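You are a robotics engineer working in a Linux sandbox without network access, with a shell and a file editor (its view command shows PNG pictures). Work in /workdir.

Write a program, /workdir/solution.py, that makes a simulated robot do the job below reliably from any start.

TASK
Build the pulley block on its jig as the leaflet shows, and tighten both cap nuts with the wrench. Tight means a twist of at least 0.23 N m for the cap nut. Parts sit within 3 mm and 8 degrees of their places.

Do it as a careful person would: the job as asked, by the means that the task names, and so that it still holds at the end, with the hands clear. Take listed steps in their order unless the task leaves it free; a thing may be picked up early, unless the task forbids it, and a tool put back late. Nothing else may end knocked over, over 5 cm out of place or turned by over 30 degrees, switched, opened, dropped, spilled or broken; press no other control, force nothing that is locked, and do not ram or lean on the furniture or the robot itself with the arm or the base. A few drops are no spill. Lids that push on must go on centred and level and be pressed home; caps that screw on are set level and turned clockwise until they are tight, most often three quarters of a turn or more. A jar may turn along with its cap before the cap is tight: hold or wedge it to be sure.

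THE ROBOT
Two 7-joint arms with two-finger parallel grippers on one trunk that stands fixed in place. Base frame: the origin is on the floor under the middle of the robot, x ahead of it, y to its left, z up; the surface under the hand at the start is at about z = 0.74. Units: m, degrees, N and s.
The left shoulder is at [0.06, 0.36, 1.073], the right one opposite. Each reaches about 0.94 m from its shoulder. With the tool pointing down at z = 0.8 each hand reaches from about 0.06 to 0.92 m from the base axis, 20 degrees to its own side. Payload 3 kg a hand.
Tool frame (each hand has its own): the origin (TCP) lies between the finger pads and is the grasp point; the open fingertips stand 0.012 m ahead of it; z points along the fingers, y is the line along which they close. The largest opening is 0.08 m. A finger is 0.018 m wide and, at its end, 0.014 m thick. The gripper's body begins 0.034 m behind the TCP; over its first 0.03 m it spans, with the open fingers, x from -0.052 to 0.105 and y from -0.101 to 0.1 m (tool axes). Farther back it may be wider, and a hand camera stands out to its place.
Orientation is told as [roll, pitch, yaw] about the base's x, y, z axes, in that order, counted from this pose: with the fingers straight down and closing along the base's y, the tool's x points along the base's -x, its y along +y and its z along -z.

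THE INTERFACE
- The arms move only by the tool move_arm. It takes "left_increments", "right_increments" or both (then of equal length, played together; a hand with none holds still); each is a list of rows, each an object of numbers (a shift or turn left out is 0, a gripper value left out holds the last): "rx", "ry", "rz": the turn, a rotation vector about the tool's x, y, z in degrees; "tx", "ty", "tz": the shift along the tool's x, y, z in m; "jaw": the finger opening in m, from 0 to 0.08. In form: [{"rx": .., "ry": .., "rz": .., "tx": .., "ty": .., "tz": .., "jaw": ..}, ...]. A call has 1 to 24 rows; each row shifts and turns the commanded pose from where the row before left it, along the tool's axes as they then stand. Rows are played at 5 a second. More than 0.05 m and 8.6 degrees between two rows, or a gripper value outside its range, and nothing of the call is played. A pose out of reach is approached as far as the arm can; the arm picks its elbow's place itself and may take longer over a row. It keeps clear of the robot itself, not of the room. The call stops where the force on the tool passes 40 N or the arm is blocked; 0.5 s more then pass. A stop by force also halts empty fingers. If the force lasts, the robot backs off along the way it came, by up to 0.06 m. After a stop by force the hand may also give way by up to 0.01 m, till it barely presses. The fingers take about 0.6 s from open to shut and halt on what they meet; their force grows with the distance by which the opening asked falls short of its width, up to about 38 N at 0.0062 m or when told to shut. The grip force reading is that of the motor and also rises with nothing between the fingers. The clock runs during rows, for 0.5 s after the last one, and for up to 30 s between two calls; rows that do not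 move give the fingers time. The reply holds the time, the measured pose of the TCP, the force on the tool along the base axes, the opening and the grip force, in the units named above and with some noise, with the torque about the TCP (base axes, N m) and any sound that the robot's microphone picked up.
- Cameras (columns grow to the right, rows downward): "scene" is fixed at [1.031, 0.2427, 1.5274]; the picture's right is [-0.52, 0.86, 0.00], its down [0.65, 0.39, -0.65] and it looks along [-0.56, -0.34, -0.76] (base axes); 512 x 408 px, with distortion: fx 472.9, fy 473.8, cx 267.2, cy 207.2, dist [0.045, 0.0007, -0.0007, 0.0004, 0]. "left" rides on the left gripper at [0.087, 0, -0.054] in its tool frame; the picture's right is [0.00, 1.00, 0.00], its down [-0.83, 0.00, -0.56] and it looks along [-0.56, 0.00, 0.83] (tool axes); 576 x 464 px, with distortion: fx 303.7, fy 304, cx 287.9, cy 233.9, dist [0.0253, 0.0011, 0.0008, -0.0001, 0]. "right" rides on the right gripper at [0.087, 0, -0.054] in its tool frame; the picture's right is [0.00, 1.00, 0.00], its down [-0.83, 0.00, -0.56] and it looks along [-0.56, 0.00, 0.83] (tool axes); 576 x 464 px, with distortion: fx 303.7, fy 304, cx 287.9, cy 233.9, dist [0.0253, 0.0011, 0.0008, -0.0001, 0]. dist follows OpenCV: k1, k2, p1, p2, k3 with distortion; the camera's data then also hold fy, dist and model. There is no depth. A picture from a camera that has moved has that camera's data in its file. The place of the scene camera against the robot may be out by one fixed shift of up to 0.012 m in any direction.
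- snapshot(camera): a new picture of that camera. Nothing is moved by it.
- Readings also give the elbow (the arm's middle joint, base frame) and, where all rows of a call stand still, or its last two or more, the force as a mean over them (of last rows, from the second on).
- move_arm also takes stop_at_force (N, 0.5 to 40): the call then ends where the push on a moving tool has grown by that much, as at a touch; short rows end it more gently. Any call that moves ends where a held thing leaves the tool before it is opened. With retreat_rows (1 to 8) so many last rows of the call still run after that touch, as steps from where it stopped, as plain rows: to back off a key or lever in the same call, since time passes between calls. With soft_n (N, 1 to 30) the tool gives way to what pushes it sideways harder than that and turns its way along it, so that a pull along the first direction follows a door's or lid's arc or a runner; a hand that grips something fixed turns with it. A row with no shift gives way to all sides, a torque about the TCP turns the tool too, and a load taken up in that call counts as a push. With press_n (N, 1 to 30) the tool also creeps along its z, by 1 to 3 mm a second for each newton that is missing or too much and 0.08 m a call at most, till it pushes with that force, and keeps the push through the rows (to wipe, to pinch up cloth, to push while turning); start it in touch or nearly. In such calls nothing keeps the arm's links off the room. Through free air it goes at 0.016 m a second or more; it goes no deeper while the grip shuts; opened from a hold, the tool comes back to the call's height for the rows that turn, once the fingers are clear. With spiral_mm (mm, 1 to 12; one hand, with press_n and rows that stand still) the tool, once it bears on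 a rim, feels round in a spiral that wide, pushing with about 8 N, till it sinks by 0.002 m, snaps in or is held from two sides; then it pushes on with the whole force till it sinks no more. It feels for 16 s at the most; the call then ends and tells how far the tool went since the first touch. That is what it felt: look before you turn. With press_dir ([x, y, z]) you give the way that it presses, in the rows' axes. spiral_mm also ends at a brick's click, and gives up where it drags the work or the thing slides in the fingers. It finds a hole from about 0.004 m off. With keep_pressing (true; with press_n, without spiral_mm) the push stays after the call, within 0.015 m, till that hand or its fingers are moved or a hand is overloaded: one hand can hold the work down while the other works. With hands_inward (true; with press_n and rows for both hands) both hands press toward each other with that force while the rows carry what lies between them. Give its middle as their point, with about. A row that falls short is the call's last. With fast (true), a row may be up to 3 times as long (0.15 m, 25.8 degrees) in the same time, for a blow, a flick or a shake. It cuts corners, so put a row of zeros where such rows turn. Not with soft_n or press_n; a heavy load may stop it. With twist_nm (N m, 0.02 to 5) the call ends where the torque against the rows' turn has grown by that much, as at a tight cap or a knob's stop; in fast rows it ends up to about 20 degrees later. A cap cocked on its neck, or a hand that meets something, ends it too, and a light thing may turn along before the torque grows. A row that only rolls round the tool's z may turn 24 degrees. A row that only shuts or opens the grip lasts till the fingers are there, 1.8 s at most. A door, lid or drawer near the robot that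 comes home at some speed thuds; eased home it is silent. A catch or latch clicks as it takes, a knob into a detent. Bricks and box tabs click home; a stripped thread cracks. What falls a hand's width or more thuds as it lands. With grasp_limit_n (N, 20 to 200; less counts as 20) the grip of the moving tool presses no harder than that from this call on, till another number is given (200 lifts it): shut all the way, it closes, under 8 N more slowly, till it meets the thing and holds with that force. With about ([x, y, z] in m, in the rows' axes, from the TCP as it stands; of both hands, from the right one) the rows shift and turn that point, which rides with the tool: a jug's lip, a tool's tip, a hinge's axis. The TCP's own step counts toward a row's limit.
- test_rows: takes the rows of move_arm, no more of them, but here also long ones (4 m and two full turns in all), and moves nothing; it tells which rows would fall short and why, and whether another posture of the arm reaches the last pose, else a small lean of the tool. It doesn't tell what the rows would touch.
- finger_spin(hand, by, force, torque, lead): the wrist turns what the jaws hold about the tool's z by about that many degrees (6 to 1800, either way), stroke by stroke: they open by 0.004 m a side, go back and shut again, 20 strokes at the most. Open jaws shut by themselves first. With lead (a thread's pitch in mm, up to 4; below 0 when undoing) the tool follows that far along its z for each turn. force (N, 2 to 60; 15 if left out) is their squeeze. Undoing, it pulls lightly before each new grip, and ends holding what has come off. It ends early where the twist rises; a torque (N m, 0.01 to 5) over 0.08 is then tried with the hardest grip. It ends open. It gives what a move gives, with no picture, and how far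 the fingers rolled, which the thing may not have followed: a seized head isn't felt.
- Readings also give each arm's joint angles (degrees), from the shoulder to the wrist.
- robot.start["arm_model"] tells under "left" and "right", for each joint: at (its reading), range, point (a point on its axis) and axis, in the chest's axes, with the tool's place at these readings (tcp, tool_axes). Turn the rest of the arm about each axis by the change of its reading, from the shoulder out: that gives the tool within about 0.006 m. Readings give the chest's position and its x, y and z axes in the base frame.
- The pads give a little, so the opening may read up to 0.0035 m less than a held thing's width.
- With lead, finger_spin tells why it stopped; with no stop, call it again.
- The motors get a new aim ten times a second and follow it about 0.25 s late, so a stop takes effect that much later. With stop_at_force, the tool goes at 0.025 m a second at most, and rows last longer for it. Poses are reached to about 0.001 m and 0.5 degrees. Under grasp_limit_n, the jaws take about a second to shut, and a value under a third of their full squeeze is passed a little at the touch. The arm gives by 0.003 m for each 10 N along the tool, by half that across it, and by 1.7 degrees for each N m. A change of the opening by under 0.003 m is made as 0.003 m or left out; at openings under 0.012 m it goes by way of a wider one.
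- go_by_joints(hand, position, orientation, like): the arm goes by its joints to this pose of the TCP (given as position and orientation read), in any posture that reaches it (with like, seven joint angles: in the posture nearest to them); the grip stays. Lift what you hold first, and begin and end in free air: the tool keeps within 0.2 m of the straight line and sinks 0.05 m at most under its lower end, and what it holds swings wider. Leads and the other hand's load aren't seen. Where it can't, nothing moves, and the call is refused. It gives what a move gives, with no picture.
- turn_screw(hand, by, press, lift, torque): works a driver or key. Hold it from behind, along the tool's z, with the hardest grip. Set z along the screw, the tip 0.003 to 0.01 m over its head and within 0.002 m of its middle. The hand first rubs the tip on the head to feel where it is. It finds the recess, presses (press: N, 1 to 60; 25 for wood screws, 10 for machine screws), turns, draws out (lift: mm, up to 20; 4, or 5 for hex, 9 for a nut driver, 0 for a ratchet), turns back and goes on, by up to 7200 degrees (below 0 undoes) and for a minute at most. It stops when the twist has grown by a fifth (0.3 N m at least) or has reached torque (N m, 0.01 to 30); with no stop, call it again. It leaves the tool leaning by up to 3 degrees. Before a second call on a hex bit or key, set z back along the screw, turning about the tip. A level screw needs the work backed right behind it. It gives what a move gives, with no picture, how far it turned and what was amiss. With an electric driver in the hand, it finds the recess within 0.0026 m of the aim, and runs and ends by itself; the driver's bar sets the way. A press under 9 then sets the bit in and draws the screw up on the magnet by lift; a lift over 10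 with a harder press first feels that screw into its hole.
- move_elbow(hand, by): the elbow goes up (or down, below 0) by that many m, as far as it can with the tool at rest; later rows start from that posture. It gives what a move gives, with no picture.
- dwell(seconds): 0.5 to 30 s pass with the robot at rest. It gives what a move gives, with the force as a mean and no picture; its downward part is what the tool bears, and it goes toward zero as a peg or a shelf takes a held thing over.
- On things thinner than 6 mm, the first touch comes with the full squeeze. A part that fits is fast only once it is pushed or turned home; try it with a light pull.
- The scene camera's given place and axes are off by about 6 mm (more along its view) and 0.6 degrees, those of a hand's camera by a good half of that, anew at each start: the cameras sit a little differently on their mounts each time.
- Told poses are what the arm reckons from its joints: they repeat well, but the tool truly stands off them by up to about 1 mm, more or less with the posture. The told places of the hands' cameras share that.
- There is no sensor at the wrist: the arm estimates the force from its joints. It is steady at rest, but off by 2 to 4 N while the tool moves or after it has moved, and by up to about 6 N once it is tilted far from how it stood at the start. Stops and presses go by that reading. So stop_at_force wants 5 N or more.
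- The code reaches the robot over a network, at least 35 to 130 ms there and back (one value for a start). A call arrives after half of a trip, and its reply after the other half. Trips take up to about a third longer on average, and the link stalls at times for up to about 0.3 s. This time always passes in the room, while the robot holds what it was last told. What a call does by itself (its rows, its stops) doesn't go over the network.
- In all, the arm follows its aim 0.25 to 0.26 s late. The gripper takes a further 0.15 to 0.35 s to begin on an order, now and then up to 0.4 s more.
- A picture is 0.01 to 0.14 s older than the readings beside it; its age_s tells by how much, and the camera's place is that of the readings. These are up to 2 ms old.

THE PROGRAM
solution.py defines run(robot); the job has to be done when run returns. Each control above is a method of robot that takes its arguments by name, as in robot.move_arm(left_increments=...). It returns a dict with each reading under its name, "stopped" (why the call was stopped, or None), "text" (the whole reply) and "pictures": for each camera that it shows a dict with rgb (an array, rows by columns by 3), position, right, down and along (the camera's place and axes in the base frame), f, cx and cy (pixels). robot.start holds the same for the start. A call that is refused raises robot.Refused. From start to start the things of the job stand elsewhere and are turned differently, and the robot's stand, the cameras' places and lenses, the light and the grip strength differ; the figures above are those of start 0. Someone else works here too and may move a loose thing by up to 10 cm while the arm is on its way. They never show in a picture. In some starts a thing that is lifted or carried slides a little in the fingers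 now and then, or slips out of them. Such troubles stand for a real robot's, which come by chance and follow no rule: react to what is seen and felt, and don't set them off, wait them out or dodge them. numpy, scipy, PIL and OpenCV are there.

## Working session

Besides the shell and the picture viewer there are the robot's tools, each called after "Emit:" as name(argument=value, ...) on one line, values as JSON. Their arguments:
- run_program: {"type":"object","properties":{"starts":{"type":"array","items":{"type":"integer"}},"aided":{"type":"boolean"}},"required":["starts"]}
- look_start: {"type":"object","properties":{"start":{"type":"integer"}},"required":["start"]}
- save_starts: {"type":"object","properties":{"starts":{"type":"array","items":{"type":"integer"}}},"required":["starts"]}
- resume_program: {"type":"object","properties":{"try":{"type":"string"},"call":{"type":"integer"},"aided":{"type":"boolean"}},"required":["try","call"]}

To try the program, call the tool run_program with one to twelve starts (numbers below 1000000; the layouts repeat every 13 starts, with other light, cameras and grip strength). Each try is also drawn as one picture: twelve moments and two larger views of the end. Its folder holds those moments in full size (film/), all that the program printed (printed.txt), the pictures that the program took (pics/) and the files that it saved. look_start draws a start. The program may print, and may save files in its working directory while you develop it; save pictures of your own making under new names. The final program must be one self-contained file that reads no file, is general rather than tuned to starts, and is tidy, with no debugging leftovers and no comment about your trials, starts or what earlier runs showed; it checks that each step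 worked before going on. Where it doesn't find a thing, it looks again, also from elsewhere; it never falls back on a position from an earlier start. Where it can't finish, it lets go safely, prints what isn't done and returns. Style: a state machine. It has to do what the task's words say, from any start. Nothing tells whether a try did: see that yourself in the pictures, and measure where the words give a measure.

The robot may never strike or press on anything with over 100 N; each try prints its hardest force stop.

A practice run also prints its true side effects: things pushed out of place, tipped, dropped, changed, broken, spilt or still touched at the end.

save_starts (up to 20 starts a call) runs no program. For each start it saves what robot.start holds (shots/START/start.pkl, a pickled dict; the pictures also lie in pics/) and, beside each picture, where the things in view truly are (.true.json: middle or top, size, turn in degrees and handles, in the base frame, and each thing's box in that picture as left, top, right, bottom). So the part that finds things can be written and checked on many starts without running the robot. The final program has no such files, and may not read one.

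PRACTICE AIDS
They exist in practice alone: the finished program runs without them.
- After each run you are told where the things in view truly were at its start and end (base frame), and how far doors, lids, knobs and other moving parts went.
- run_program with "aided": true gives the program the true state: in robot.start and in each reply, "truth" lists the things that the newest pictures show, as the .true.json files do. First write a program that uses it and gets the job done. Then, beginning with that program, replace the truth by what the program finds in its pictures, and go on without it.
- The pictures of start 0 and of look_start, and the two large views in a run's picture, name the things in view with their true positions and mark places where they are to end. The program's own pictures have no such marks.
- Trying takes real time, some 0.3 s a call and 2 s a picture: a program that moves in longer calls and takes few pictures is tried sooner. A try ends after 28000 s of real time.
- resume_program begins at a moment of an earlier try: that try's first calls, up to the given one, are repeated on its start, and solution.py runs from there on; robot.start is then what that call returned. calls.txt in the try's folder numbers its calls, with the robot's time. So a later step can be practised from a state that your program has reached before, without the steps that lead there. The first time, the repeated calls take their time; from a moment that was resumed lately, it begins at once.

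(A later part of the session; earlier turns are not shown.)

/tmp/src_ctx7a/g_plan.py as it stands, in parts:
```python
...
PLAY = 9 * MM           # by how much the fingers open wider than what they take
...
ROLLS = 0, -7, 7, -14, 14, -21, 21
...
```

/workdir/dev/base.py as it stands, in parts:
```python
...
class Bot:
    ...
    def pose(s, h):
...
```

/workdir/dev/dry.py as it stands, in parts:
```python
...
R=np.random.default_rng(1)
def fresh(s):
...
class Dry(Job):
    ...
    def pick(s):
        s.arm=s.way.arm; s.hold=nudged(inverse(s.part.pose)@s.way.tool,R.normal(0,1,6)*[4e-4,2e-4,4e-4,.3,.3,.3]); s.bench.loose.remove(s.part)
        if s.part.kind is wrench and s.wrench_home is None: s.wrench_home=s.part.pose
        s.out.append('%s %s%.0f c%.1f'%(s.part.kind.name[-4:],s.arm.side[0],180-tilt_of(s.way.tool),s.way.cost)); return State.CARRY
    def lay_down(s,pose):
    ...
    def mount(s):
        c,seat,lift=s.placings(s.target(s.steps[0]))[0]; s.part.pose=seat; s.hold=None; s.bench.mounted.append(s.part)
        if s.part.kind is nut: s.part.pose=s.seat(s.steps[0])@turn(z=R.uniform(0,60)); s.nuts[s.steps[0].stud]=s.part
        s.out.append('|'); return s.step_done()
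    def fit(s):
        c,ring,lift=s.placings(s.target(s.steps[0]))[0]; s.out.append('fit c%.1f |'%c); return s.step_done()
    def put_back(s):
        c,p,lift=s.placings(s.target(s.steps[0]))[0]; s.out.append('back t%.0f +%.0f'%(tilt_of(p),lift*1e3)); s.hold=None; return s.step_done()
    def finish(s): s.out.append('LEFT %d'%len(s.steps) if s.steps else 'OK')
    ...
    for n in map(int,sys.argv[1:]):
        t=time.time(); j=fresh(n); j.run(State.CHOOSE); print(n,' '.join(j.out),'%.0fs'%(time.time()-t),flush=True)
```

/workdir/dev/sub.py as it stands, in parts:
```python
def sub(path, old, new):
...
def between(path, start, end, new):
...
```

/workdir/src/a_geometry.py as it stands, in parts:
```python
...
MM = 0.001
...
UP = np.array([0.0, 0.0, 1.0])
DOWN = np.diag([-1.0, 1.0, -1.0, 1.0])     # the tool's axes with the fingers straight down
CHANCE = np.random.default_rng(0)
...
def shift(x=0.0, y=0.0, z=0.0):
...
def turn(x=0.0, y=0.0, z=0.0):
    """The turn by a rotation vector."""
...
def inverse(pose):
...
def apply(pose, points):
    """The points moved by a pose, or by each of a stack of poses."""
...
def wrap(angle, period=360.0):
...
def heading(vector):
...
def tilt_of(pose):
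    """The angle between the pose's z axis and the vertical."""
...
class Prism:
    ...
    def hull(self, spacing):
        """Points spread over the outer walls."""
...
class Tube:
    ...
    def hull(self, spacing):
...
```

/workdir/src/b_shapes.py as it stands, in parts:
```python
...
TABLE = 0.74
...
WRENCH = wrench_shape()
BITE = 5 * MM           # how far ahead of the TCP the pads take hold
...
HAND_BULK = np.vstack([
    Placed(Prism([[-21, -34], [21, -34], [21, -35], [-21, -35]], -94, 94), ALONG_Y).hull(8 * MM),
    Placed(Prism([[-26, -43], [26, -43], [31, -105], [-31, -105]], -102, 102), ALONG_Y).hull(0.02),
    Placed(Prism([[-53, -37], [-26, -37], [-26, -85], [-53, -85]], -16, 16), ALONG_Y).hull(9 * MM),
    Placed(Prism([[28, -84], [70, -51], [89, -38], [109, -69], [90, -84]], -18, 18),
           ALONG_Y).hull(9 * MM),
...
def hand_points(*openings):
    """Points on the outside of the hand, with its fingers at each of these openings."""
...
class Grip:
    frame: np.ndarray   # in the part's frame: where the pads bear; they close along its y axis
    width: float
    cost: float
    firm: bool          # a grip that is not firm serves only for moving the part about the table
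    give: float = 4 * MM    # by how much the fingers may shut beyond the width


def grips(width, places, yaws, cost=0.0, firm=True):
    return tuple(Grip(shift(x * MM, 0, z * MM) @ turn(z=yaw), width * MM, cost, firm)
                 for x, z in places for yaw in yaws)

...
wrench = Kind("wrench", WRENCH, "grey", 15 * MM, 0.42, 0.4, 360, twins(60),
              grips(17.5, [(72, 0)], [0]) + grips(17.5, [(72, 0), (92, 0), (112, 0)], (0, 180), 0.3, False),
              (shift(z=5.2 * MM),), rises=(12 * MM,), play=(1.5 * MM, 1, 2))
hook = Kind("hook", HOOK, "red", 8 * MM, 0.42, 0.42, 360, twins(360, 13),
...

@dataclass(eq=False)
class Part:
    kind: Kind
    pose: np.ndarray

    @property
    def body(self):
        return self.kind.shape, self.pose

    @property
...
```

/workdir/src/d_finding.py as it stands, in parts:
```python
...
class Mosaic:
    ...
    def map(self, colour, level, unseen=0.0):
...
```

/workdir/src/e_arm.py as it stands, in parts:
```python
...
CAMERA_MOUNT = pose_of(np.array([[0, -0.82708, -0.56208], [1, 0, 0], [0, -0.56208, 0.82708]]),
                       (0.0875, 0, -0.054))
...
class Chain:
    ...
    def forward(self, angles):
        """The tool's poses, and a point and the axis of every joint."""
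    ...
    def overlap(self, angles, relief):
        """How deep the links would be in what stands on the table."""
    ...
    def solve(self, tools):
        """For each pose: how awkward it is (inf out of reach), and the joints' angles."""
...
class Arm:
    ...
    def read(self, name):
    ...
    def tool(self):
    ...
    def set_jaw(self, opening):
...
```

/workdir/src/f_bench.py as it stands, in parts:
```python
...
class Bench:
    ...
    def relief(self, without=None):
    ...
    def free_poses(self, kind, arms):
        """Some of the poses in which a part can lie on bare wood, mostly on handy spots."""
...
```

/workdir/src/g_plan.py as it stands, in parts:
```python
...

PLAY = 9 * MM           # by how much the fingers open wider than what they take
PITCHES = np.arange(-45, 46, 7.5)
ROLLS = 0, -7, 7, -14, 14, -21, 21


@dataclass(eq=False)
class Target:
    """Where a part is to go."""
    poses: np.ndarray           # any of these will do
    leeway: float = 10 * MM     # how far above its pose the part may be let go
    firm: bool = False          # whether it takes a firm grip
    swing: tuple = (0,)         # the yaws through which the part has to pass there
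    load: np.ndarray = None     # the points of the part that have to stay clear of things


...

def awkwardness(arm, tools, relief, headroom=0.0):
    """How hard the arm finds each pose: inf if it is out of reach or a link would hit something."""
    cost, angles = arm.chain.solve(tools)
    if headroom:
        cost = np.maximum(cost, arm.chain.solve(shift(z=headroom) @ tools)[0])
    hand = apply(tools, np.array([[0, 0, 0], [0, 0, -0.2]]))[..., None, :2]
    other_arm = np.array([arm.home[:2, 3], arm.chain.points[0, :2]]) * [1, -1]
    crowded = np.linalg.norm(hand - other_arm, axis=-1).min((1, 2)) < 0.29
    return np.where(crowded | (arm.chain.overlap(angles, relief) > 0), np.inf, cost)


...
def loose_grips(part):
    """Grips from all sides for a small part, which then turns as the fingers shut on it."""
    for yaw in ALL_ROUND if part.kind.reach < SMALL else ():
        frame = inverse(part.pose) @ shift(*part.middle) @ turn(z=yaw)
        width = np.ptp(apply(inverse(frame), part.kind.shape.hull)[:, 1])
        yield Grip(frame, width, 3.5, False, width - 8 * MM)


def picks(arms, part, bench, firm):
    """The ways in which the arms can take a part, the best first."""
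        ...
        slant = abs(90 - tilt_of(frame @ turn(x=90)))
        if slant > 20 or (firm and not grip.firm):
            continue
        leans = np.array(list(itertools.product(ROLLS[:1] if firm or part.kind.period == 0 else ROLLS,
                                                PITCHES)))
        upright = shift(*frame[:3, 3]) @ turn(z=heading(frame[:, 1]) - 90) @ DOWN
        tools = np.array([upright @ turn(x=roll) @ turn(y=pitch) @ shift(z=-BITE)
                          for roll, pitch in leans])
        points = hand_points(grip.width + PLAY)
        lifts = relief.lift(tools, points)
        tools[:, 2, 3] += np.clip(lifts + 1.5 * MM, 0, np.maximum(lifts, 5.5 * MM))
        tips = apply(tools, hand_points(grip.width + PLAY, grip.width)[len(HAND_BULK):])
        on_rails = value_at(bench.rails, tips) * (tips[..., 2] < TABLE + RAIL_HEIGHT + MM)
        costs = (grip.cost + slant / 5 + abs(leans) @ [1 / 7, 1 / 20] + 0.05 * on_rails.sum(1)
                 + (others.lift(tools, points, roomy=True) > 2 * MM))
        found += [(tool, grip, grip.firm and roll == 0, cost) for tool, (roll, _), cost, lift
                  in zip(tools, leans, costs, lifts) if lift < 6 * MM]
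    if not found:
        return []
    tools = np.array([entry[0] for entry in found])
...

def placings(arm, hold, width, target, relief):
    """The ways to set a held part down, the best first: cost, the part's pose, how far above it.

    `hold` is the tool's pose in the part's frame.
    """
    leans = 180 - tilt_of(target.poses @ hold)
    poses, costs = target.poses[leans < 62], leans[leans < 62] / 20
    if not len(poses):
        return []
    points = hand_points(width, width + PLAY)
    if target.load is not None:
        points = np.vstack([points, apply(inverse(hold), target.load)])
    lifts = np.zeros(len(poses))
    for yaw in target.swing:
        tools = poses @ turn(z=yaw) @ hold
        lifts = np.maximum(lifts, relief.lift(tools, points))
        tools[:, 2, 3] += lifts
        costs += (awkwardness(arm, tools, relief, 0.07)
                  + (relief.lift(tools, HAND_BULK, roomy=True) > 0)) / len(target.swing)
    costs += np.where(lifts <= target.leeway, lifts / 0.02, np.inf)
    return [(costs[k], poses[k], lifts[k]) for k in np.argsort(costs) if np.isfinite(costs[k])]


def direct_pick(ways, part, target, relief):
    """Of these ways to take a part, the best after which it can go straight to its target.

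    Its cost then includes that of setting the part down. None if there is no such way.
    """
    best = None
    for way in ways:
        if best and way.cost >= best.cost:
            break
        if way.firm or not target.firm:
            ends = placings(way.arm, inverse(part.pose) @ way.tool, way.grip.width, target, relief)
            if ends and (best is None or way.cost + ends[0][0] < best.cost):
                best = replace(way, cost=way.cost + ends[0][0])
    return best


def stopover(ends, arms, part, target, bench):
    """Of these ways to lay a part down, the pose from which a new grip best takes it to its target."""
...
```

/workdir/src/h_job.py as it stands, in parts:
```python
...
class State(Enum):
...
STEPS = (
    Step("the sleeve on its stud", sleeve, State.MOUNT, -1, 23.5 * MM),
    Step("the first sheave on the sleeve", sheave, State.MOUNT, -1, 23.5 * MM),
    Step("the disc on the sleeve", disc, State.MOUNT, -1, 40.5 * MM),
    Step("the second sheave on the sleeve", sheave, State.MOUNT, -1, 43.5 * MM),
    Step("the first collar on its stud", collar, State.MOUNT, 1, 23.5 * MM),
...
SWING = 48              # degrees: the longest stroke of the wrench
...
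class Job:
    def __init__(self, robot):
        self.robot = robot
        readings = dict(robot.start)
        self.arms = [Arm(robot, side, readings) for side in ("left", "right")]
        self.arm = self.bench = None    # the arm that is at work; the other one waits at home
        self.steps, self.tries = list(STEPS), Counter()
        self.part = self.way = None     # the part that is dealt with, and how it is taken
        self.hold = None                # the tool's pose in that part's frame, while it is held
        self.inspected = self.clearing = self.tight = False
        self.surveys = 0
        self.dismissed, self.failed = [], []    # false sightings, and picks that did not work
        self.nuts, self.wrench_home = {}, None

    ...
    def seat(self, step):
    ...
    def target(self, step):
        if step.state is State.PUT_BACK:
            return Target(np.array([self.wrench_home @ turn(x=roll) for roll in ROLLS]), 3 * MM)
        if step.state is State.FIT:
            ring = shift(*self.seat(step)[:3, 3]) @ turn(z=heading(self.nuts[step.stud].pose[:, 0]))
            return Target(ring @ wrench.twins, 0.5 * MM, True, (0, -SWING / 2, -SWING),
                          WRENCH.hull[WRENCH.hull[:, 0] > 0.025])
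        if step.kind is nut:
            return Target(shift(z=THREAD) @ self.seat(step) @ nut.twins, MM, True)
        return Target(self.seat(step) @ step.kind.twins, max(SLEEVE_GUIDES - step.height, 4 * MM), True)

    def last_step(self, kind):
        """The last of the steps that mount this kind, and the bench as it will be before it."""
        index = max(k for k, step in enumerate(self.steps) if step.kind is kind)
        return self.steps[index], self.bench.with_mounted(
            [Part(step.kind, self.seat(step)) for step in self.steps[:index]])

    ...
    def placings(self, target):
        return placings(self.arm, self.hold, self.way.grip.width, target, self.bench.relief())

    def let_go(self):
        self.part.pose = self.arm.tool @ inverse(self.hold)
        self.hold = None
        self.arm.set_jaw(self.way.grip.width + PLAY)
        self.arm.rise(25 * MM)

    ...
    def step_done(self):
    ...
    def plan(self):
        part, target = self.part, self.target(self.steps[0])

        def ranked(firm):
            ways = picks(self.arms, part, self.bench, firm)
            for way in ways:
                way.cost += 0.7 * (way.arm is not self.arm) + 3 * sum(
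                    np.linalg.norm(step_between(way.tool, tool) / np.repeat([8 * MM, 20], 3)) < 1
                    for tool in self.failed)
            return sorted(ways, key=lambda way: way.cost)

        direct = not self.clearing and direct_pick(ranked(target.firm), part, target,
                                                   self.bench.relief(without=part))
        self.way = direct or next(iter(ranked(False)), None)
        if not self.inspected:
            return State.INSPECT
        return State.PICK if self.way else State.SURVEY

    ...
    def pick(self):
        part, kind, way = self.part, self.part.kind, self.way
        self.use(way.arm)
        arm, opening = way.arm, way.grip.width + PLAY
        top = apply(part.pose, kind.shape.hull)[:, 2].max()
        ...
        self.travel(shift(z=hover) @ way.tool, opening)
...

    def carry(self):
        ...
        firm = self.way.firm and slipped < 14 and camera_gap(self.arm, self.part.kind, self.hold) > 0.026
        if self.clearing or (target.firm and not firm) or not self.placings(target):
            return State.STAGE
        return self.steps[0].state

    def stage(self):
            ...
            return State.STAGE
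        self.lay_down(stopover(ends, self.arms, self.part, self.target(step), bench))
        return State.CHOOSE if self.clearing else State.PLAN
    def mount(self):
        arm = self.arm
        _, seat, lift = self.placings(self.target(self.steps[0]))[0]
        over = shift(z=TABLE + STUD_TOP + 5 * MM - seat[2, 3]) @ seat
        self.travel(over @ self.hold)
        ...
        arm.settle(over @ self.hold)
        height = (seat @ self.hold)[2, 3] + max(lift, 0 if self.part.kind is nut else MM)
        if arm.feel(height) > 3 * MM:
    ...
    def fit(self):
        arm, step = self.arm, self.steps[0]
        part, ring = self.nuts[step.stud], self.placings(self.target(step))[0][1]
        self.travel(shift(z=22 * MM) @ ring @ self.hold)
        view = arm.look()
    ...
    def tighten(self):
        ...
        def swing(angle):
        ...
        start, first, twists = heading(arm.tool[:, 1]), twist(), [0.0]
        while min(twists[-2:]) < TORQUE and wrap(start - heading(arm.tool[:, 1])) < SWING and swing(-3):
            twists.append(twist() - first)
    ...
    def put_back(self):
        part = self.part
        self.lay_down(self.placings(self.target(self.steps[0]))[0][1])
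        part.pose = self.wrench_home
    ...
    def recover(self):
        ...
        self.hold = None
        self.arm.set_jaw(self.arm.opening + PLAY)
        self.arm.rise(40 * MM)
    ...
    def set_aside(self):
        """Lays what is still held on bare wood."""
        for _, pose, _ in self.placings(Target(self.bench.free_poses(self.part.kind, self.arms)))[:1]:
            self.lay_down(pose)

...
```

View /tmp/b.png

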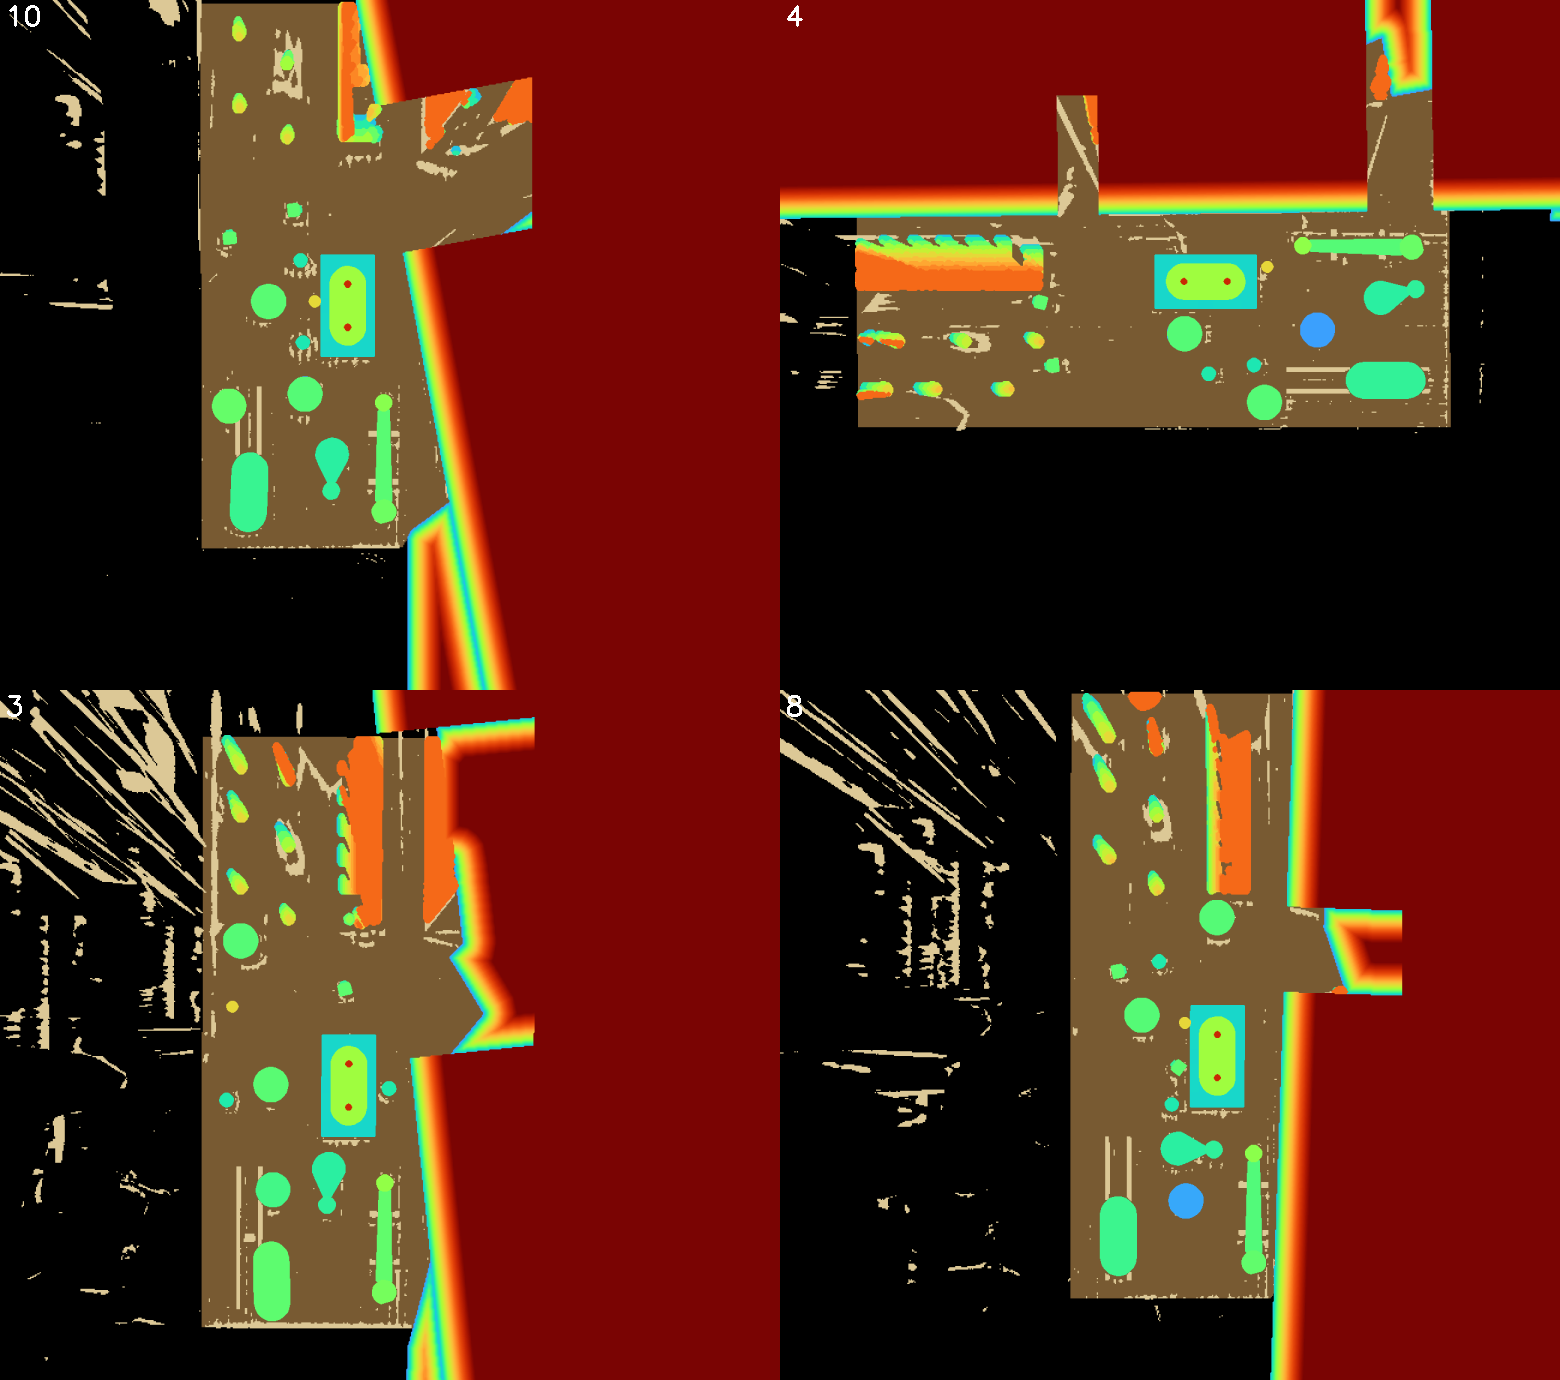

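```bash
cd /workdir && cat > /tmp/t.py <<'E'
exec(open('/workdir/dev/dry.py').read())
def built(n):
    j=fresh(n); b=j.bench
    b.mounted=[Part(s.kind,j.seat(s)) for s in STEPS[:10]]; b.loose=[]; return j
for n in map(int,sys.argv[1:]):
    j=built(n); rel=j.bench.relief()
    for step in STEPS[11:12]:
        print('layout',n,'stud',step.stud); yaws=np.arange(-90,270,4)
        print(' '*16+''.join('%-5d'%y for y in yaws[::5]))
        for arm in j.arms:
          for gx in (60,72,92):
            for pitch in (-30,-15,0,15,30):
                hold=shift(gx*MM)@DOWN@turn(y=pitch)@shift(z=-BITE)
                poses=np.array([shift(*j.seat(step)[:3,3])@turn(z=y) for y in yaws]); tools=poses@hold
                pts=np.vstack([hand_points(17.5*MM),apply(inverse(hold),WRENCH.hull[WRENCH.hull[:,0]>0.025])])
                lift=rel.lift(tools,pts); cost,ang=arm.chain.solve(tools); c2,_=arm.chain.solve(shift(z=0.07)@tools); ov=arm.chain.overlap(ang,rel)
                miss=np.linalg.norm(arm.chain.forward(ang)[0][:,:3,3]-tools[:,:3,3],axis=1)
                room=np.minimum(ang-arm.chain.range[:,0],arm.chain.range[:,1]-ang)
                s=''
                for k in range(len(yaws)):
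                    s+= '#' if lift[k]>0.5*MM else 'r' if miss[k]>MM else ('ABCDEFG' if room[k].min()<3 else 'abcdefg')[room[k].argmin()] if room[k].min()<10 else 'h' if not np.isfinite(c2[k]+cost[k]) else 'o' if ov[k]>0 else '.'
                ring=apply(inverse(hold@CAMERA_MOUNT),[0,0,0])
                print(arm.side[0],'%3d %3d v%4d  '%(gx,pitch,ring[1]/ring[2]*304),s)
E
python /tmp/t.py 10 4
```

```text
layout 10 stud -1
                -90  -70  -50  -30  -10  10   30   50   70   90   110  130  150  170  190  210  230  250  
l  60 -30 v  90   #########################################ggrrrrrrrrrrr####################################
l  60 -15 v   0   ########...................................gGGGGGGGGGG####################################
l  60   0 v -49   ########rrrrrrrrrrrrrrrrrrrrrrrrrrrr.........ggGGGGGGG####################################
l  60  15 v -67   ########rrrrrrrrrrrrrrrrrrrrrrrrrrrrrr.......hhhhgGGGGGG########################.#########
l  60  30 v -67   ########rrrrrrrrrrrrrrrrrrrrrrrrrrrrrrrr.....hhhhhhGGGGG########################.#########
l  72 -30 v  72   ##########################################################################################
l  72 -15 v -54   ########rrrrrrrrrrrrrrrrrrrrr..............gGGGGGGGGGGGgg######################..#########
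l  72   0 v-107   ########rrrrrrrrrrrrrrrrrrrrrrrrrrrrr........ggGGGGGGGGG########################.#########
l  72  15 v-117   ########rrrrrrrrrrrrrrrrrrrrrrrrrrrrrrr......hhhhggGGGGGGG####################...#########
l  72  30 v-106   ########rr######rrrrrrrrrrrrrrrrrrrrrrrr.....hhhhhhGGGGGGG####################...#########
l  92 -30 v -16   ##########################################################################################
l  92 -15 v-224   ########rrrrrrrrrrrrrrrrrrrrrrrrrr.........ggGGGGGGGGGGgg...#################....#########
l  92   0 v-242   ########rrrrrrrrrrrrrrrrrrrrrrrrrrrrrr.......ggGGGGGGGGGg..##################....#########
l  92  15 v-214   ########rr######rrrrrrrrrrrrrrrrrrrrrrr......hhhhggGGGGGGGg..##############......#########
l  92  30 v-175   ################rrrrrrrrrrrrrrrrrrrrrrrr......hhhhhhGGGGGGGGG##############..#############
r  60 -30 v  90   #########################################.......oorrrr####################################
r  60 -15 v   0   ########rrrrrrrrrrrrrrrrrrrrrrrrrrrrrrrrrrrrrrrrrrrrrr####################################
r  60   0 v -49   ########rrrrrrrrrrrrrrrrrrrrrrrrrrrrrrrrrrrrrrrrrrrrrr####################################
r  60  15 v -67   ########rrrrrrrrrrrrrrrrrrrrrrrrrrrrrrrrrrrrrrrrrrrrrr..########################G#########
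r  60  30 v -67   ########rrrrrrrrrrrrrrrrrrrrrrrrrrrrrrrrrrrrrrrrrrrrrr..########################G#########
r  72 -30 v  72   ##########################################################################################
r  72 -15 v -54   ########rrrrrrrrrrrrrrrrrrrrrrrrrrrrrrrrrrrrrrrrrrrrrrrh.######################hg#########
r  72   0 v-107   ########rrrrrrrrrrrrrrrrrrrrrrrrrrrrrrrrrrrrrrrrrrrrrr..########################g#########
r  72  15 v-117   ########rrrrrrrrrrrrrrrrrrrrrrrrrrrrrrrrrrrrrrrrrrrrrr....####################gGG#########
r  72  30 v-106   ########rr######rrrrrrrrrrrrrrrrrrrrrrrrrrrrrrrrrrrrrrh...####################GGG#########
r  92 -30 v -16   ##########################################################################################
r  92 -15 v-224   ########rrrrrrrrrrrrrrrrrrrrrrrrrrrrrrrrrrrrrrrrrrrrrr......#################..hg#########
r  92   0 v-242   ########rrrrrrrrrrrrrrrrrrrrrrrrrrrrrrrrrrrrrrrrrrrrrr.....##################..gg#########
r  92  15 v-214   ########rr######rrrrrrrrrrrrrrrrrrrrrrrrrrrrrrrrrrrrrr.......##############...gGG#########
r  92  30 v-175   ################rrrrrrrrrrrrrrrrrrrrrrrrrrrrrrrrrrrrrrr......##############gG#############
layout 4 stud -1
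                -90  -70  -50  -30  -10  10   30   50   70   90   110  130  150  170  190  210  230  250  
l  60 -30 v  90   ################################################################rrrrrrrrrrrrr#############
l  60 -15 v   0   ##################################rrrrrrrrrrrrrrrrrrrrrrrrrrrrrrrrrrrrrrrrrrr#############
l  60   0 v -49   ##################################rrrrrrrrrrrrrGGGGGGGgg..................rr##############
l  60  15 v -67   ##################################rrrrrrrrrhhhggGGGGGGGGg....................r############
l  60  30 v -67   ##################################rrrrrrrr.hhhhhhhGGGGGGGGg...................############
l  72 -30 v  72   ##########################################################################################
l  72 -15 v -54   ##################################rrrrrrrrrrrrrrrrrrrrrrrrrrrrrrrrrrrrrrrrrrrrr###########
l  72   0 v-107   ##################################rrrrrrrrrrrGGGGGGGGGgg...................rrrr###########
l  72  15 v-117   ###########r######################rrrrrrrrr.hhhgGGGGGGGGg.....................rr##########
l  72  30 v-106   ###########r######################rrrrrrrr..hhhhhhGGGGGGGGG...................rr##########
l  92 -30 v -16   ##########################################################################################
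l  92 -15 v-224   #########rrr######################rrrrrrrrrrrrrrrrrrrrrg........hrrrrrrrrrrrrrrrrr########
l  92   0 v-242   #########rrr######################rrrrrrrrrrggGGGGGGGGgg.....................rrrrr########
l  92  15 v-214   ########rrrr######################rrrrrrrr..hhhggGGGGGGGg.....................rrrrr#######
l  92  30 v-175   #######rrrr########################rrrrrrr..hhhhhhGGGGGGGGG...................rrrrrr######
r  60 -30 v  90   ################################################################rrrrrrrrrrrrr#############
r  60 -15 v   0   ##################################...........................................#############
r  60   0 v -49   ##################################rrrrrrrrr.................................##############
r  60  15 v -67   ##################################rrrrrrrrrrrrrr............................gG############
r  60  30 v -67   ##################################rrrrrrrrrrrrrrrr........................GGGG############
r  72 -30 v  72   ##########################################################################################
r  72 -15 v -54   ##################################............................................h###########
r  72   0 v-107   ##################################rrrrrrrrrrr.................................g###########
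r  72  15 v-117   ###########r######################rrrrrrrrrrrrrr............................gGGG##########
r  72  30 v-106   ###########r######################rrrrrrrrrrrrrrrr........................GGGGGG##########
r  92 -30 v -16   ##########################################################################################
r  92 -15 v-224   #########...######################rrrrr.......................................hggG########
r  92   0 v-242   #########.rr######################rrrrrrrrrrrrr...............................gGGG########
r  92  15 v-214   ########rrrr######################rrrrrrrrrrrrrrr...........................gGGGGGG#######
r  92  30 v-175   #######rrrr########################rrrrrrrrrrrrrrrr.....................r.GGGGGGGGGh######
```

```bash
cd /workdir && cat > /tmp/e.py <<'E'
exec(open('/workdir/dev/sub.py').read())
sub('b','''              grips(17.5, [(72, 0)], [0]) + grips(17.5, [(72, 0), (92, 0), (112, 0)], (0, 180), 0.3, False),
''','''              grips(17.5, [(72, 0)], [0]) + grips(17.5, [(60, 0)], [0], 0.5)
              + grips(17.5, [(72, 0), (92, 0), (112, 0)], (0, 180), 0.3, False),
''')
sub('g','''    swing: tuple = (0,)         # the yaws through which the part has to pass there
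''','''    swing: float = 0            # how far the part is to be swung there, clockwise, if there is room
''')
sub('g','''def awkwardness(''','''@dataclass(eq=False)
class Placing:
    pose: np.ndarray
    lift: float     # how far above that pose the part has to be let go
    swing: float    # how far it can be swung there
    cost: float


def awkwardness(''')
between('g','def placings(',None,'''def placings(arm, hold, width, target, relief):
    """The ways to set a held part down, the best first. `hold` is the tool's pose in its frame."""
    leans = 180 - tilt_of(target.poses @ hold)
    poses, leans = target.poses[leans < 62], leans[leans < 62]
    if not len(poses):
        return []
    points = hand_points(width, width + PLAY)
    if target.load is not None:
        points = np.vstack([points, apply(inverse(hold), target.load)])
    swings = np.arange(0, target.swing + 1, 6)
    tools = np.concatenate([poses @ turn(z=-swing) @ hold for swing in swings])
    lifts = np.maximum(relief.lift(tools, points), 0)
    tools[:, 2, 3] += lifts
    costs = (awkwardness(arm, tools, relief, 0.07) + (relief.lift(tools, HAND_BULK, roomy=True) > 0)
             + np.where(lifts <= target.leeway, lifts / 0.02, np.inf)).reshape(len(swings), -1)
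    free = np.isfinite(costs).cumprod(0)
    costs = leans / 20 + np.where(free, costs, 8).mean(0)
    return [Placing(poses[k], lifts[k], swings[free[:, k].sum() - 1], costs[k])
            for k in np.argsort(costs) if free[:3, k].all()]


def direct_pick(ways, part, targets, relief):
    """Of these ways to take a part, the best after which it can go straight to its first target.

    Its cost then includes setting the part down, there and at its later targets. Or None.
    """
    best = None
    for way in ways:
        if best and way.cost >= best.cost:
            break
        hold, cost = inverse(part.pose) @ way.tool, way.cost
        for target, at_most in zip(targets, (np.inf, NEW_GRIP, NEW_GRIP)):
            if np.isfinite(cost):
                ends = (way.firm or not target.firm) and placings(way.arm, hold, way.grip.width, target, relief)
                cost += min(ends[0].cost, at_most) if ends else at_most
        if cost < (best.cost if best else np.inf):
            best = replace(way, cost=cost)
    return best


def stopover(ends, arms, part, targets, bench):
    """Of these ways to lay a part down, the pose from which a new grip best takes it on."""
    relief = bench.relief(without=part)
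    best, least = ends[0].pose, np.inf
    for count, end in enumerate(sorted(ends, key=lambda end: end.cost + CHANCE.uniform(0, 4))):
        moved = Part(part.kind, end.pose)
        way = direct_pick(picks(arms, moved, bench, targets[0].firm), moved, targets, relief)
        if way and end.cost + way.cost < least:
            best, least = end.pose, end.cost + way.cost
        if least < 1.5 * len(targets) + count / 6 or count > 60:
            break
    return best
''')
sub('g','''ROLLS = 0, -7, 7, -14, 14, -21, 21
''','''ROLLS = 0, -7, 7, -14, 14, -21, 21
NEW_GRIP = 6            # the cost of laying a part down to take it anew
''')
sub('h','''    def last_step(self''','''    def targets(self, step):
        """Where the part of this step is to go, one place after the other."""
        return [self.target(step) for step in (self.steps if step.kind is wrench else [step])]

    def last_step(self''')
sub('h','''0.5 * MM, True, (0, -SWING / 2, -SWING),
                          WRENCH.hull''','''0.5 * MM, True, SWING, WRENCH.hull''')
sub('h','''        part, target = self.part, self.target(self.steps[0])

        def ranked''','''        part, targets = self.part, self.targets(self.steps[0])

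        def ranked''')
sub('h','''direct_pick(ranked(target.firm), part, target,''','''direct_pick(ranked(targets[0].firm), part, targets,''')
sub('h','''self.part, self.target(step), bench))''','''self.part, self.targets(step), bench))''')
sub('h','''        arm = self.arm
        _, seat, lift = self.placings(self.target(self.steps[0]))[0]
''','''        arm, end = self.arm, self.placings(self.target(self.steps[0]))[0]
        seat = end.pose
''')
sub('h','''+ max(lift, 0 if''','''+ max(end.lift, 0 if''')
sub('h','''        if self.clearing or (target.firm and not firm) or not self.placings(target):
            return State.STAGE
        return self.steps[0].state
''','''        ends = not self.clearing and (firm or not target.firm) and self.placings(target)
        if not ends:
            return State.STAGE
        self.end = ends[0]
        return self.steps[0].state
''')
sub('h','''        arm, end = self.arm, self.placings(self.target(self.steps[0]))[0]
        seat = end.pose
''','''        arm, seat = self.arm, self.end.pose
''')
sub('h','''+ max(end.lift, 0 if''','''+ max(self.end.lift, 0 if''')
sub('h','''        arm, step = self.arm, self.steps[0]
        part, ring = self.nuts[step.stud], self.placings(self.target(step))[0][1]
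''','''        arm, part, ring = self.arm, self.nuts[self.steps[0].stud], self.end.pose
''')
sub('h','''wrap(start - heading(arm.tool[:, 1])) < SWING and swing(-3)''','''wrap(start - heading(arm.tool[:, 1])) < self.end.swing - 1 and swing(-3)''')
sub('h','''self.lay_down(self.placings(self.target(self.steps[0]))[0][1])''','''self.lay_down(self.end.pose)''')
sub('h','''        for _, pose, _ in self.placings(Target(self.bench.free_poses(self.part.kind, self.arms)))[:1]:
            self.lay_down(pose)''','''        for end in self.placings(Target(self.bench.free_poses(self.part.kind, self.arms)))[:1]:
            self.lay_down(end.pose)''')
sub('h','''        self.part = self.way = None     # the part that is dealt with, and how it is taken
''','''        self.part = self.way = None     # the part that is dealt with, and how it is taken
        self.end = None                 # how it is set down
''')
E
python /tmp/e.py && python - <<'E'
s=open('/workdir/dev/dry.py').read()
s=s.replace("c,seat,lift=s.placings(s.target(s.steps[0]))[0]; s.part.pose=seat","s.part.pose=s.end.pose")
s=s.replace("""c,ring,lift=s.placings(s.target(s.steps[0]))[0]; s.out.append('fit c%.1f |'%c); return s.step_done()""",
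"""n=s.nuts[s.steps[0].stud]; a=min(s.end.swing,n.need); n.need-=a; n.pose=n.pose@turn(z=-a); s.out.append('fit c%.1f y%d s%d'%(s.end.cost,heading(s.end.pose[:,0]),s.end.swing)); return s.step_done() if n.need<=0 else State.CARRY""")
s=s.replace("s.nuts[s.steps[0].stud]=s.part","s.nuts[s.steps[0].stud]=s.part; s.part.need=R.uniform(26,42)")
s=s.replace("c,p,lift=s.placings(s.target(s.steps[0]))[0]; s.out","p,lift=s.end.pose,s.end.lift; s.out")
s=s.replace("180-tilt_of(s.way.tool),s.way.cost)","180-tilt_of(s.way.tool),s.way.cost)+('x%d'%(s.way.grip.frame[0,3]*1e3) if s.part.kind is wrench else ''))")
s=s.replace("""        t=time.time(); j=fresh(n); j.run""","""        t=time.time(); j=fresh(n%13)
        if n>=13:
            j.bench.mounted=[Part(s.kind,j.seat(s)@turn(z=R.uniform(0,60)*(s.kind is nut))) for s in STEPS[:10]]; j.steps=list(STEPS[10:]); j.bench.loose=[p for p in j.bench.loose if p.kind is wrench]
            j.nuts={-1:j.bench.mounted[8],1:j.bench.mounted[9]}
            for p in j.nuts.values(): p.need=R.uniform(26,42)
        j.run""")
open('/workdir/dev/dry.py','w').write(s)
E
grep -n "x%d" dev/dry.py | head; (python dev/dry.py 13 14 15 16 17 18 19 > /tmp/d1.txt 2>&1 & python dev/dry.py 20 21 22 23 24 25 23 23 > /tmp/d2.txt 2>&1; wait); cut -c1-400 /tmp/d1.txt /tmp/d2.txt
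```

```text
14:        s.out.append('%s %s%.0f c%.1f'%(s.part.kind.name[-4:],s.arm.side[0],180-tilt_of(s.way.tool),s.way.cost)+('x%d'%(s.way.grip.frame[0,3]*1e3) if s.part.kind is wrench else ''))); return State.CARRY
  File "/workdir/dev/dry.py", line 14
    s.out.append('%s %s%.0f c%.1f'%(s.part.kind.name[-4:],s.arm.side[0],180-tilt_of(s.way.tool),s.way.cost)+('x%d'%(s.way.grip.frame[0,3]*1e3) if s.part.kind is wrench else ''))); return State.CARRY
                                                                                                                                                                                 ^
SyntaxError: unmatched ')'
  File "/workdir/dev/dry.py", line 14
    s.out.append('%s %s%.0f c%.1f'%(s.part.kind.name[-4:],s.arm.side[0],180-tilt_of(s.way.tool),s.way.cost)+('x%d'%(s.way.grip.frame[0,3]*1e3) if s.part.kind is wrench else ''))); return State.CARRY
                                                                                                                                                                                 ^
SyntaxError: unmatched ')'
```

```bash
cd /workdir && sed -i "14s/else '')));/else ''));/" dev/dry.py; (python dev/dry.py 13 14 15 16 17 18 19 > /tmp/d1.txt 2>&1 & python dev/dry.py 20 21 22 23 24 25 23 23 > /tmp/d2.txt 2>&1; wait); cut -c1-400 /tmp/d1.txt /tmp/d2.txt
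```

```text
Traceback (most recent call last):
  File "/workdir/dev/dry.py", line 33, in <module>
    j.run(State.CHOOSE); print(n,' '.join(j.out),'%.0fs'%(time.time()-t),flush=True)
    ~~~~~^^^^^^^^^^^^^^
  File "/workdir/src/h_job.py", line 91, in run
    state = getattr(self, state.name.lower())()
  File "/workdir/src/h_job.py", line 257, in plan
    part, targets = self.part, self.targets(self.steps[0])
                               ~~~~~~~~~~~~^^^^^^^^^^^^^^^
  File "/workdir/src/h_job.py", line 137, in targets
    return [self.target(step) for step in (self.steps if step.kind is wrench else [step])]
            ~~~~~~~~~~~^^^^^^
  File "/workdir/src/h_job.py", line 127, in target
    return Target(np.array([self.wrench_home @ turn(x=roll) for roll in ROLLS]), 3 * MM)
                            ~~~~~~~~~~~~~~~~~^~~~~~~~~~~~~~
ValueError: matmul: Input operand 0 does not have enough dimensions (has 0, gufunc core with signature (n?,k),(k,m?)->(n?,m?) requires 1)
Traceback (most recent call last):
  File "/workdir/dev/dry.py", line 33, in <module>
    j.run(State.CHOOSE); print(n,' '.join(j.out),'%.0fs'%(time.time()-t),flush=True)
    ~~~~~^^^^^^^^^^^^^^
  File "/workdir/src/h_job.py", line 91, in run
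    state = getattr(self, state.name.lower())()
  File "/workdir/src/h_job.py", line 257, in plan
    part, targets = self.part, self.targets(self.steps[0])
                               ~~~~~~~~~~~~^^^^^^^^^^^^^^^
  File "/workdir/src/h_job.py", line 137, in targets
    return [self.target(step) for step in (self.steps if step.kind is wrench else [step])]
            ~~~~~~~~~~~^^^^^^
  File "/workdir/src/h_job.py", line 127, in target
    return Target(np.array([self.wrench_home @ turn(x=roll) for roll in ROLLS]), 3 * MM)
                            ~~~~~~~~~~~~~~~~~^~~~~~~~~~~~~~
ValueError: matmul: Input operand 0 does not have enough dimensions (has 0, gufunc core with signature (n?,k),(k,m?)->(n?,m?) requires 1)
```

```bash
cd /workdir && cat > /tmp/e.py <<'E'
exec(open('/workdir/dev/sub.py').read())
sub('h','''            return Target(np.array([self.wrench_home @ turn(x=roll) for roll in ROLLS]), 3 * MM)''',
'''            home = self.part.pose if self.wrench_home is None else self.wrench_home
            return Target(np.array([home @ turn(x=roll) for roll in ROLLS]), 3 * MM)''')
E
python /tmp/e.py; (python dev/dry.py 13 14 15 16 17 18 19 > /tmp/d1.txt 2>&1 & python dev/dry.py 20 21 22 23 24 25 23 23 > /tmp/d2.txt 2>&1; wait); cut -c1-400 /tmp/d1.txt /tmp/d2.txt
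```

```text
13 ench l8 c1.1x112 LAY(490,-15,y-165,t0) ench r0 c2.6x72 fit c0.0 y-178 s48 fit c0.0 y32 s48 back t20 +0 OK 7s
14 ench r0 c3.6x72 fit c0.0 y-164 s48 fit c0.0 y35 s48 back t1 +0 OK 3s
15 ench l0 c0.7x72 fit c0.0 y-129 s48 fit c0.0 y43 s48 back t0 +0 OK 1s
16 ench l0 c2.1x60 fit c0.2 y-176 s48 fit c0.0 y49 s48 back t7 +0 OK 1s
17 SURVEY! ench r7 c3.5x72 LAY(613,-41,y59,t0) ench r0 c0.9x72 fit c0.0 y-177 s48 fit c0.0 y170 s48 back t13 +0 OK 3s
18 ench r0 c3.4x72 fit c0.0 y-167 s48 fit c0.0 y29 s48 back t0 +0 OK 3s
19 ench l7 c2.6x60 LAY(530,104,y-165,t0) ench l0 c2.3x72 fit c0.0 y-138 s48 fit c0.0 y37 s48 back t13 +0 OK 2s
20 ench l10 c3.6x60 LAY(666,59,y0,t0) ench l8 c2.1x72 fit c0.5 y-178 s48 fit c0.4 y32 s48 back t14 +0 OK 4s
21 SURVEY! SURVEY! SURVEY! SURVEY! SURVEY! SURVEY! SURVEY! SURVEY! LEFT 3 4s
22 ench r0 c3.4x72 fit c0.0 y166 s48 fit c0.0 y14 s48 back t1 +0 OK 2s
23 ench l15 c6.0x60 fit c0.7 y-141 s48 fit c0.9 y52 s48 back t7 +0 OK 5s
24 ench r0 c3.2x60 fit c0.0 y177 s48 fit c0.0 y172 s48 back t6 +0 OK 1s
25 ench l7 c1.8x72 LAY(803,190,y-105,t0) ench l0 c0.5x72 fit c0.0 y-132 s48 fit c0.0 y30 s48 back t14 +1 OK 2s
23 ench l15 c4.2x72 fit c0.7 y-134 s48 fit c1.2 y77 s48 back t0 +0 OK 4s
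23 ench l0 c4.6x72 fit c0.0 y-132 s48 fit c3.8 y83 s24 LAY(409,63,y-14,t0) ench l15 c3.1x60 fit c0.9 y59 s48 back t0 +0 OK 9s
```

```bash
cd /workdir && grep -n "PLAY" src/*.py; cat > /tmp/e.py <<'E'
exec(open('/workdir/dev/sub.py').read())
sub('b','''    give: float = 4 * MM    # by how much the fingers may shut beyond the width


def grips(width, places, yaws, cost=0.0, firm=True):
    return tuple(Grip(shift(x * MM, 0, z * MM) @ turn(z=yaw), width * MM, cost, firm)
''','''    play: float = 9 * MM    # by how much the fingers open wider than that
    give: float = 4 * MM    # by how much they may shut beyond it

    @property
    def opening(self):
        return self.width + self.play


def grips(width, places, yaws, cost=0.0, firm=True, play=9):
    return tuple(Grip(shift(x * MM, 0, z * MM) @ turn(z=yaw), width * MM, cost, firm, play * MM)
''')
sub('b','''              grips(17.5, [(72, 0)], [0]) + grips(17.5, [(60, 0)], [0], 0.5)
              + grips(17.5, [(72, 0), (92, 0), (112, 0)], (0, 180), 0.3, False),
''','''              grips(17.5, [(72, 0)], [0], play=14) + grips(17.5, [(60, 0)], [0], 0.5, play=14)
              + grips(17.5, [(72, 0), (92, 0), (112, 0)], (0, 180), 0.3, False, play=14),
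''')
sub('g','''PLAY = 9 * MM           # by how much the fingers open wider than what they take
''','')
sub('g','Grip(frame, width, 3.5, False, width - 8 * MM)','Grip(frame, width, 3.5, False, give=width - 8 * MM)')
sub('g','points = hand_points(grip.width + PLAY)','points = hand_points(grip.opening)')
sub('g','hand_points(grip.width + PLAY, grip.width)','hand_points(grip.opening, grip.width)')
sub('g','def placings(arm, hold, width, target','def placings(arm, hold, grip, target')
sub('g','hand_points(width, width + PLAY)','hand_points(grip.width, grip.opening)')
sub('g','way.grip.width, target, relief)','way.grip, target, relief)')
sub('h','self.way.grip.width, target,','self.way.grip, target,')
sub('h','self.arm.set_jaw(self.way.grip.width + PLAY)','self.arm.set_jaw(self.way.grip.opening)')
sub('h','way.arm, way.grip.width + PLAY','way.arm, way.grip.opening')
sub('h','self.arm.opening + PLAY','self.arm.opening + 9 * MM')
E
python /tmp/e.py; cat > /tmp/t.py <<'E'
exec(open('/workdir/dev/dry.py').read())
for n in range(13):
    j=fresh(n); w=[p for p in j.bench.loose if p.kind is wrench][0]
    P=picks(j.arms,w,j.bench,False)
    d=[apply(inverse(j.bench.leaflet)@w.pose,[x,0,0])[1]*1e3 for x in (0.06,0.112)]
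    print(n,'z%.1f'%((w.pose[2,3]-TABLE)*1e3),np.round(d),len(P),[(p.arm.side[0],int(p.grip.frame[0,3]*1e3),round(float(np.degrees(np.arcsin(abs(p.tool[2,1]))))),round(float((apply(p.tool,BITE*UP)[2]-apply(w.pose,p.grip.frame[:3,3])[2])*1e3),1),round(float(p.cost),1)) for p in P[:5]])
E
python /tmp/t.py
```

```text
src/g_plan.py:7:PLAY = 9 * MM           # by how much the fingers open wider than what they take
src/g_plan.py:93:        points = hand_points(grip.width + PLAY)
src/g_plan.py:96:        tips = apply(tools, hand_points(grip.width + PLAY, grip.width)[len(HAND_BULK):])
src/g_plan.py:117:    points = hand_points(width, width + PLAY)
src/h_job.py:176:        self.arm.set_jaw(self.way.grip.width + PLAY)
src/h_job.py:293:        arm, opening = way.arm, way.grip.width + PLAY
src/h_job.py:480:        self.arm.set_jaw(self.arm.opening + PLAY)
0 z15.0 [-43. -39.] 61 [('l', 112, 0, 0.0, 1.2), ('l', 112, 0, 0.0, 1.2), ('l', 112, 7, 0.0, 2.1), ('l', 112, 7, 0.0, 2.1), ('l', 112, 7, 0.0, 2.2)]
1 z15.3 [-86. -89.] 360 [('l', 112, 0, 0.0, 0.7), ('l', 112, 0, 0.0, 0.7), ('l', 92, 0, 0.0, 0.7), ('l', 92, 0, 0.0, 0.7), ('l', 72, 0, 0.0, 0.9)]
2 z15.4 [-92. -98.] 463 [('l', 112, 0, 0.0, 0.6), ('l', 112, 0, 0.0, 0.6), ('l', 92, 0, 0.0, 0.6), ('l', 92, 0, 0.0, 0.6), ('l', 72, 0, 0.0, 0.7)]
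3 z15.9 [-73. -79.] 316 [('l', 72, 7, 0.0, 1.5), ('l', 92, 7, 0.0, 1.5), ('l', 92, 7, 0.0, 1.5), ('l', 112, 7, 0.0, 1.5), ('l', 112, 7, 0.0, 1.5)]
4 z15.3 [-60. -61.] 98 [('r', 112, 14, 0.5, 2.7), ('r', 112, 0, 0.0, 2.8), ('r', 112, 14, 0.5, 2.8), ('r', 92, 14, 0.4, 2.8), ('r', 92, 14, 0.4, 2.9)]
5 z15.1 [-91. -96.] 365 [('l', 92, 0, 0.0, 0.6), ('l', 92, 0, 0.0, 0.6), ('l', 112, 0, 0.0, 0.7), ('l', 112, 0, 0.0, 0.7), ('l', 72, 0, 0.0, 0.7)]
6 z15.9 [-58. -61.] 130 [('l', 72, 7, 4.8, 2.2), ('r', 72, 7, 4.8, 2.3), ('r', 72, 14, 0.0, 2.4), ('l', 92, 7, 3.2, 2.5), ('l', 92, 7, 3.2, 2.5)]
7 z15.2 [-58. -62.] 131 [('l', 72, 7, 5.7, 2.3), ('l', 72, 14, 0.7, 2.4), ('l', 112, 7, 1.5, 2.4), ('l', 112, 7, 1.5, 2.4), ('l', 92, 7, 4.3, 2.4)]
8 z15.1 [-42. -41.] 7 [('l', 60, 21, 4.9, 5.0), ('r', 60, 21, 4.9, 5.1), ('l', 60, 21, 4.9, 5.3), ('l', 60, 21, 5.5, 5.3), ('r', 60, 21, 5.5, 5.3)]
9 z15.6 [-85. -87.] 369 [('l', 92, 0, 0.0, 0.6), ('l', 92, 0, 0.0, 0.6), ('l', 112, 0, 0.0, 0.7), ('l', 112, 0, 0.0, 0.7), ('l', 72, 0, 0.0, 0.7)]
10 z15.0 [ -92. -101.] 506 [('l', 112, 0, 0.0, 0.7), ('r', 112, 0, 0.0, 0.7), ('l', 112, 0, 0.0, 0.7), ('r', 112, 0, 0.0, 0.7), ('l', 92, 0, 0.0, 0.7)]
11 z15.2 [-71. -75.] 147 [('r', 72, 0, 5.0, 1.3), ('r', 72, 0, 5.0, 1.5), ('r', 92, 0, 2.7, 1.5), ('r', 92, 0, 2.7, 1.6), ('r', 72, 0, 5.0, 1.6)]
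12 z14.4 [-70. -69.] 127 [('l', 92, 7, 3.0, 1.6), ('l', 92, 7, 3.0, 1.6), ('r', 92, 7, 3.0, 1.7), ('r', 92, 7, 3.0, 1.7), ('l', 112, 7, 4.1, 1.7)]
```

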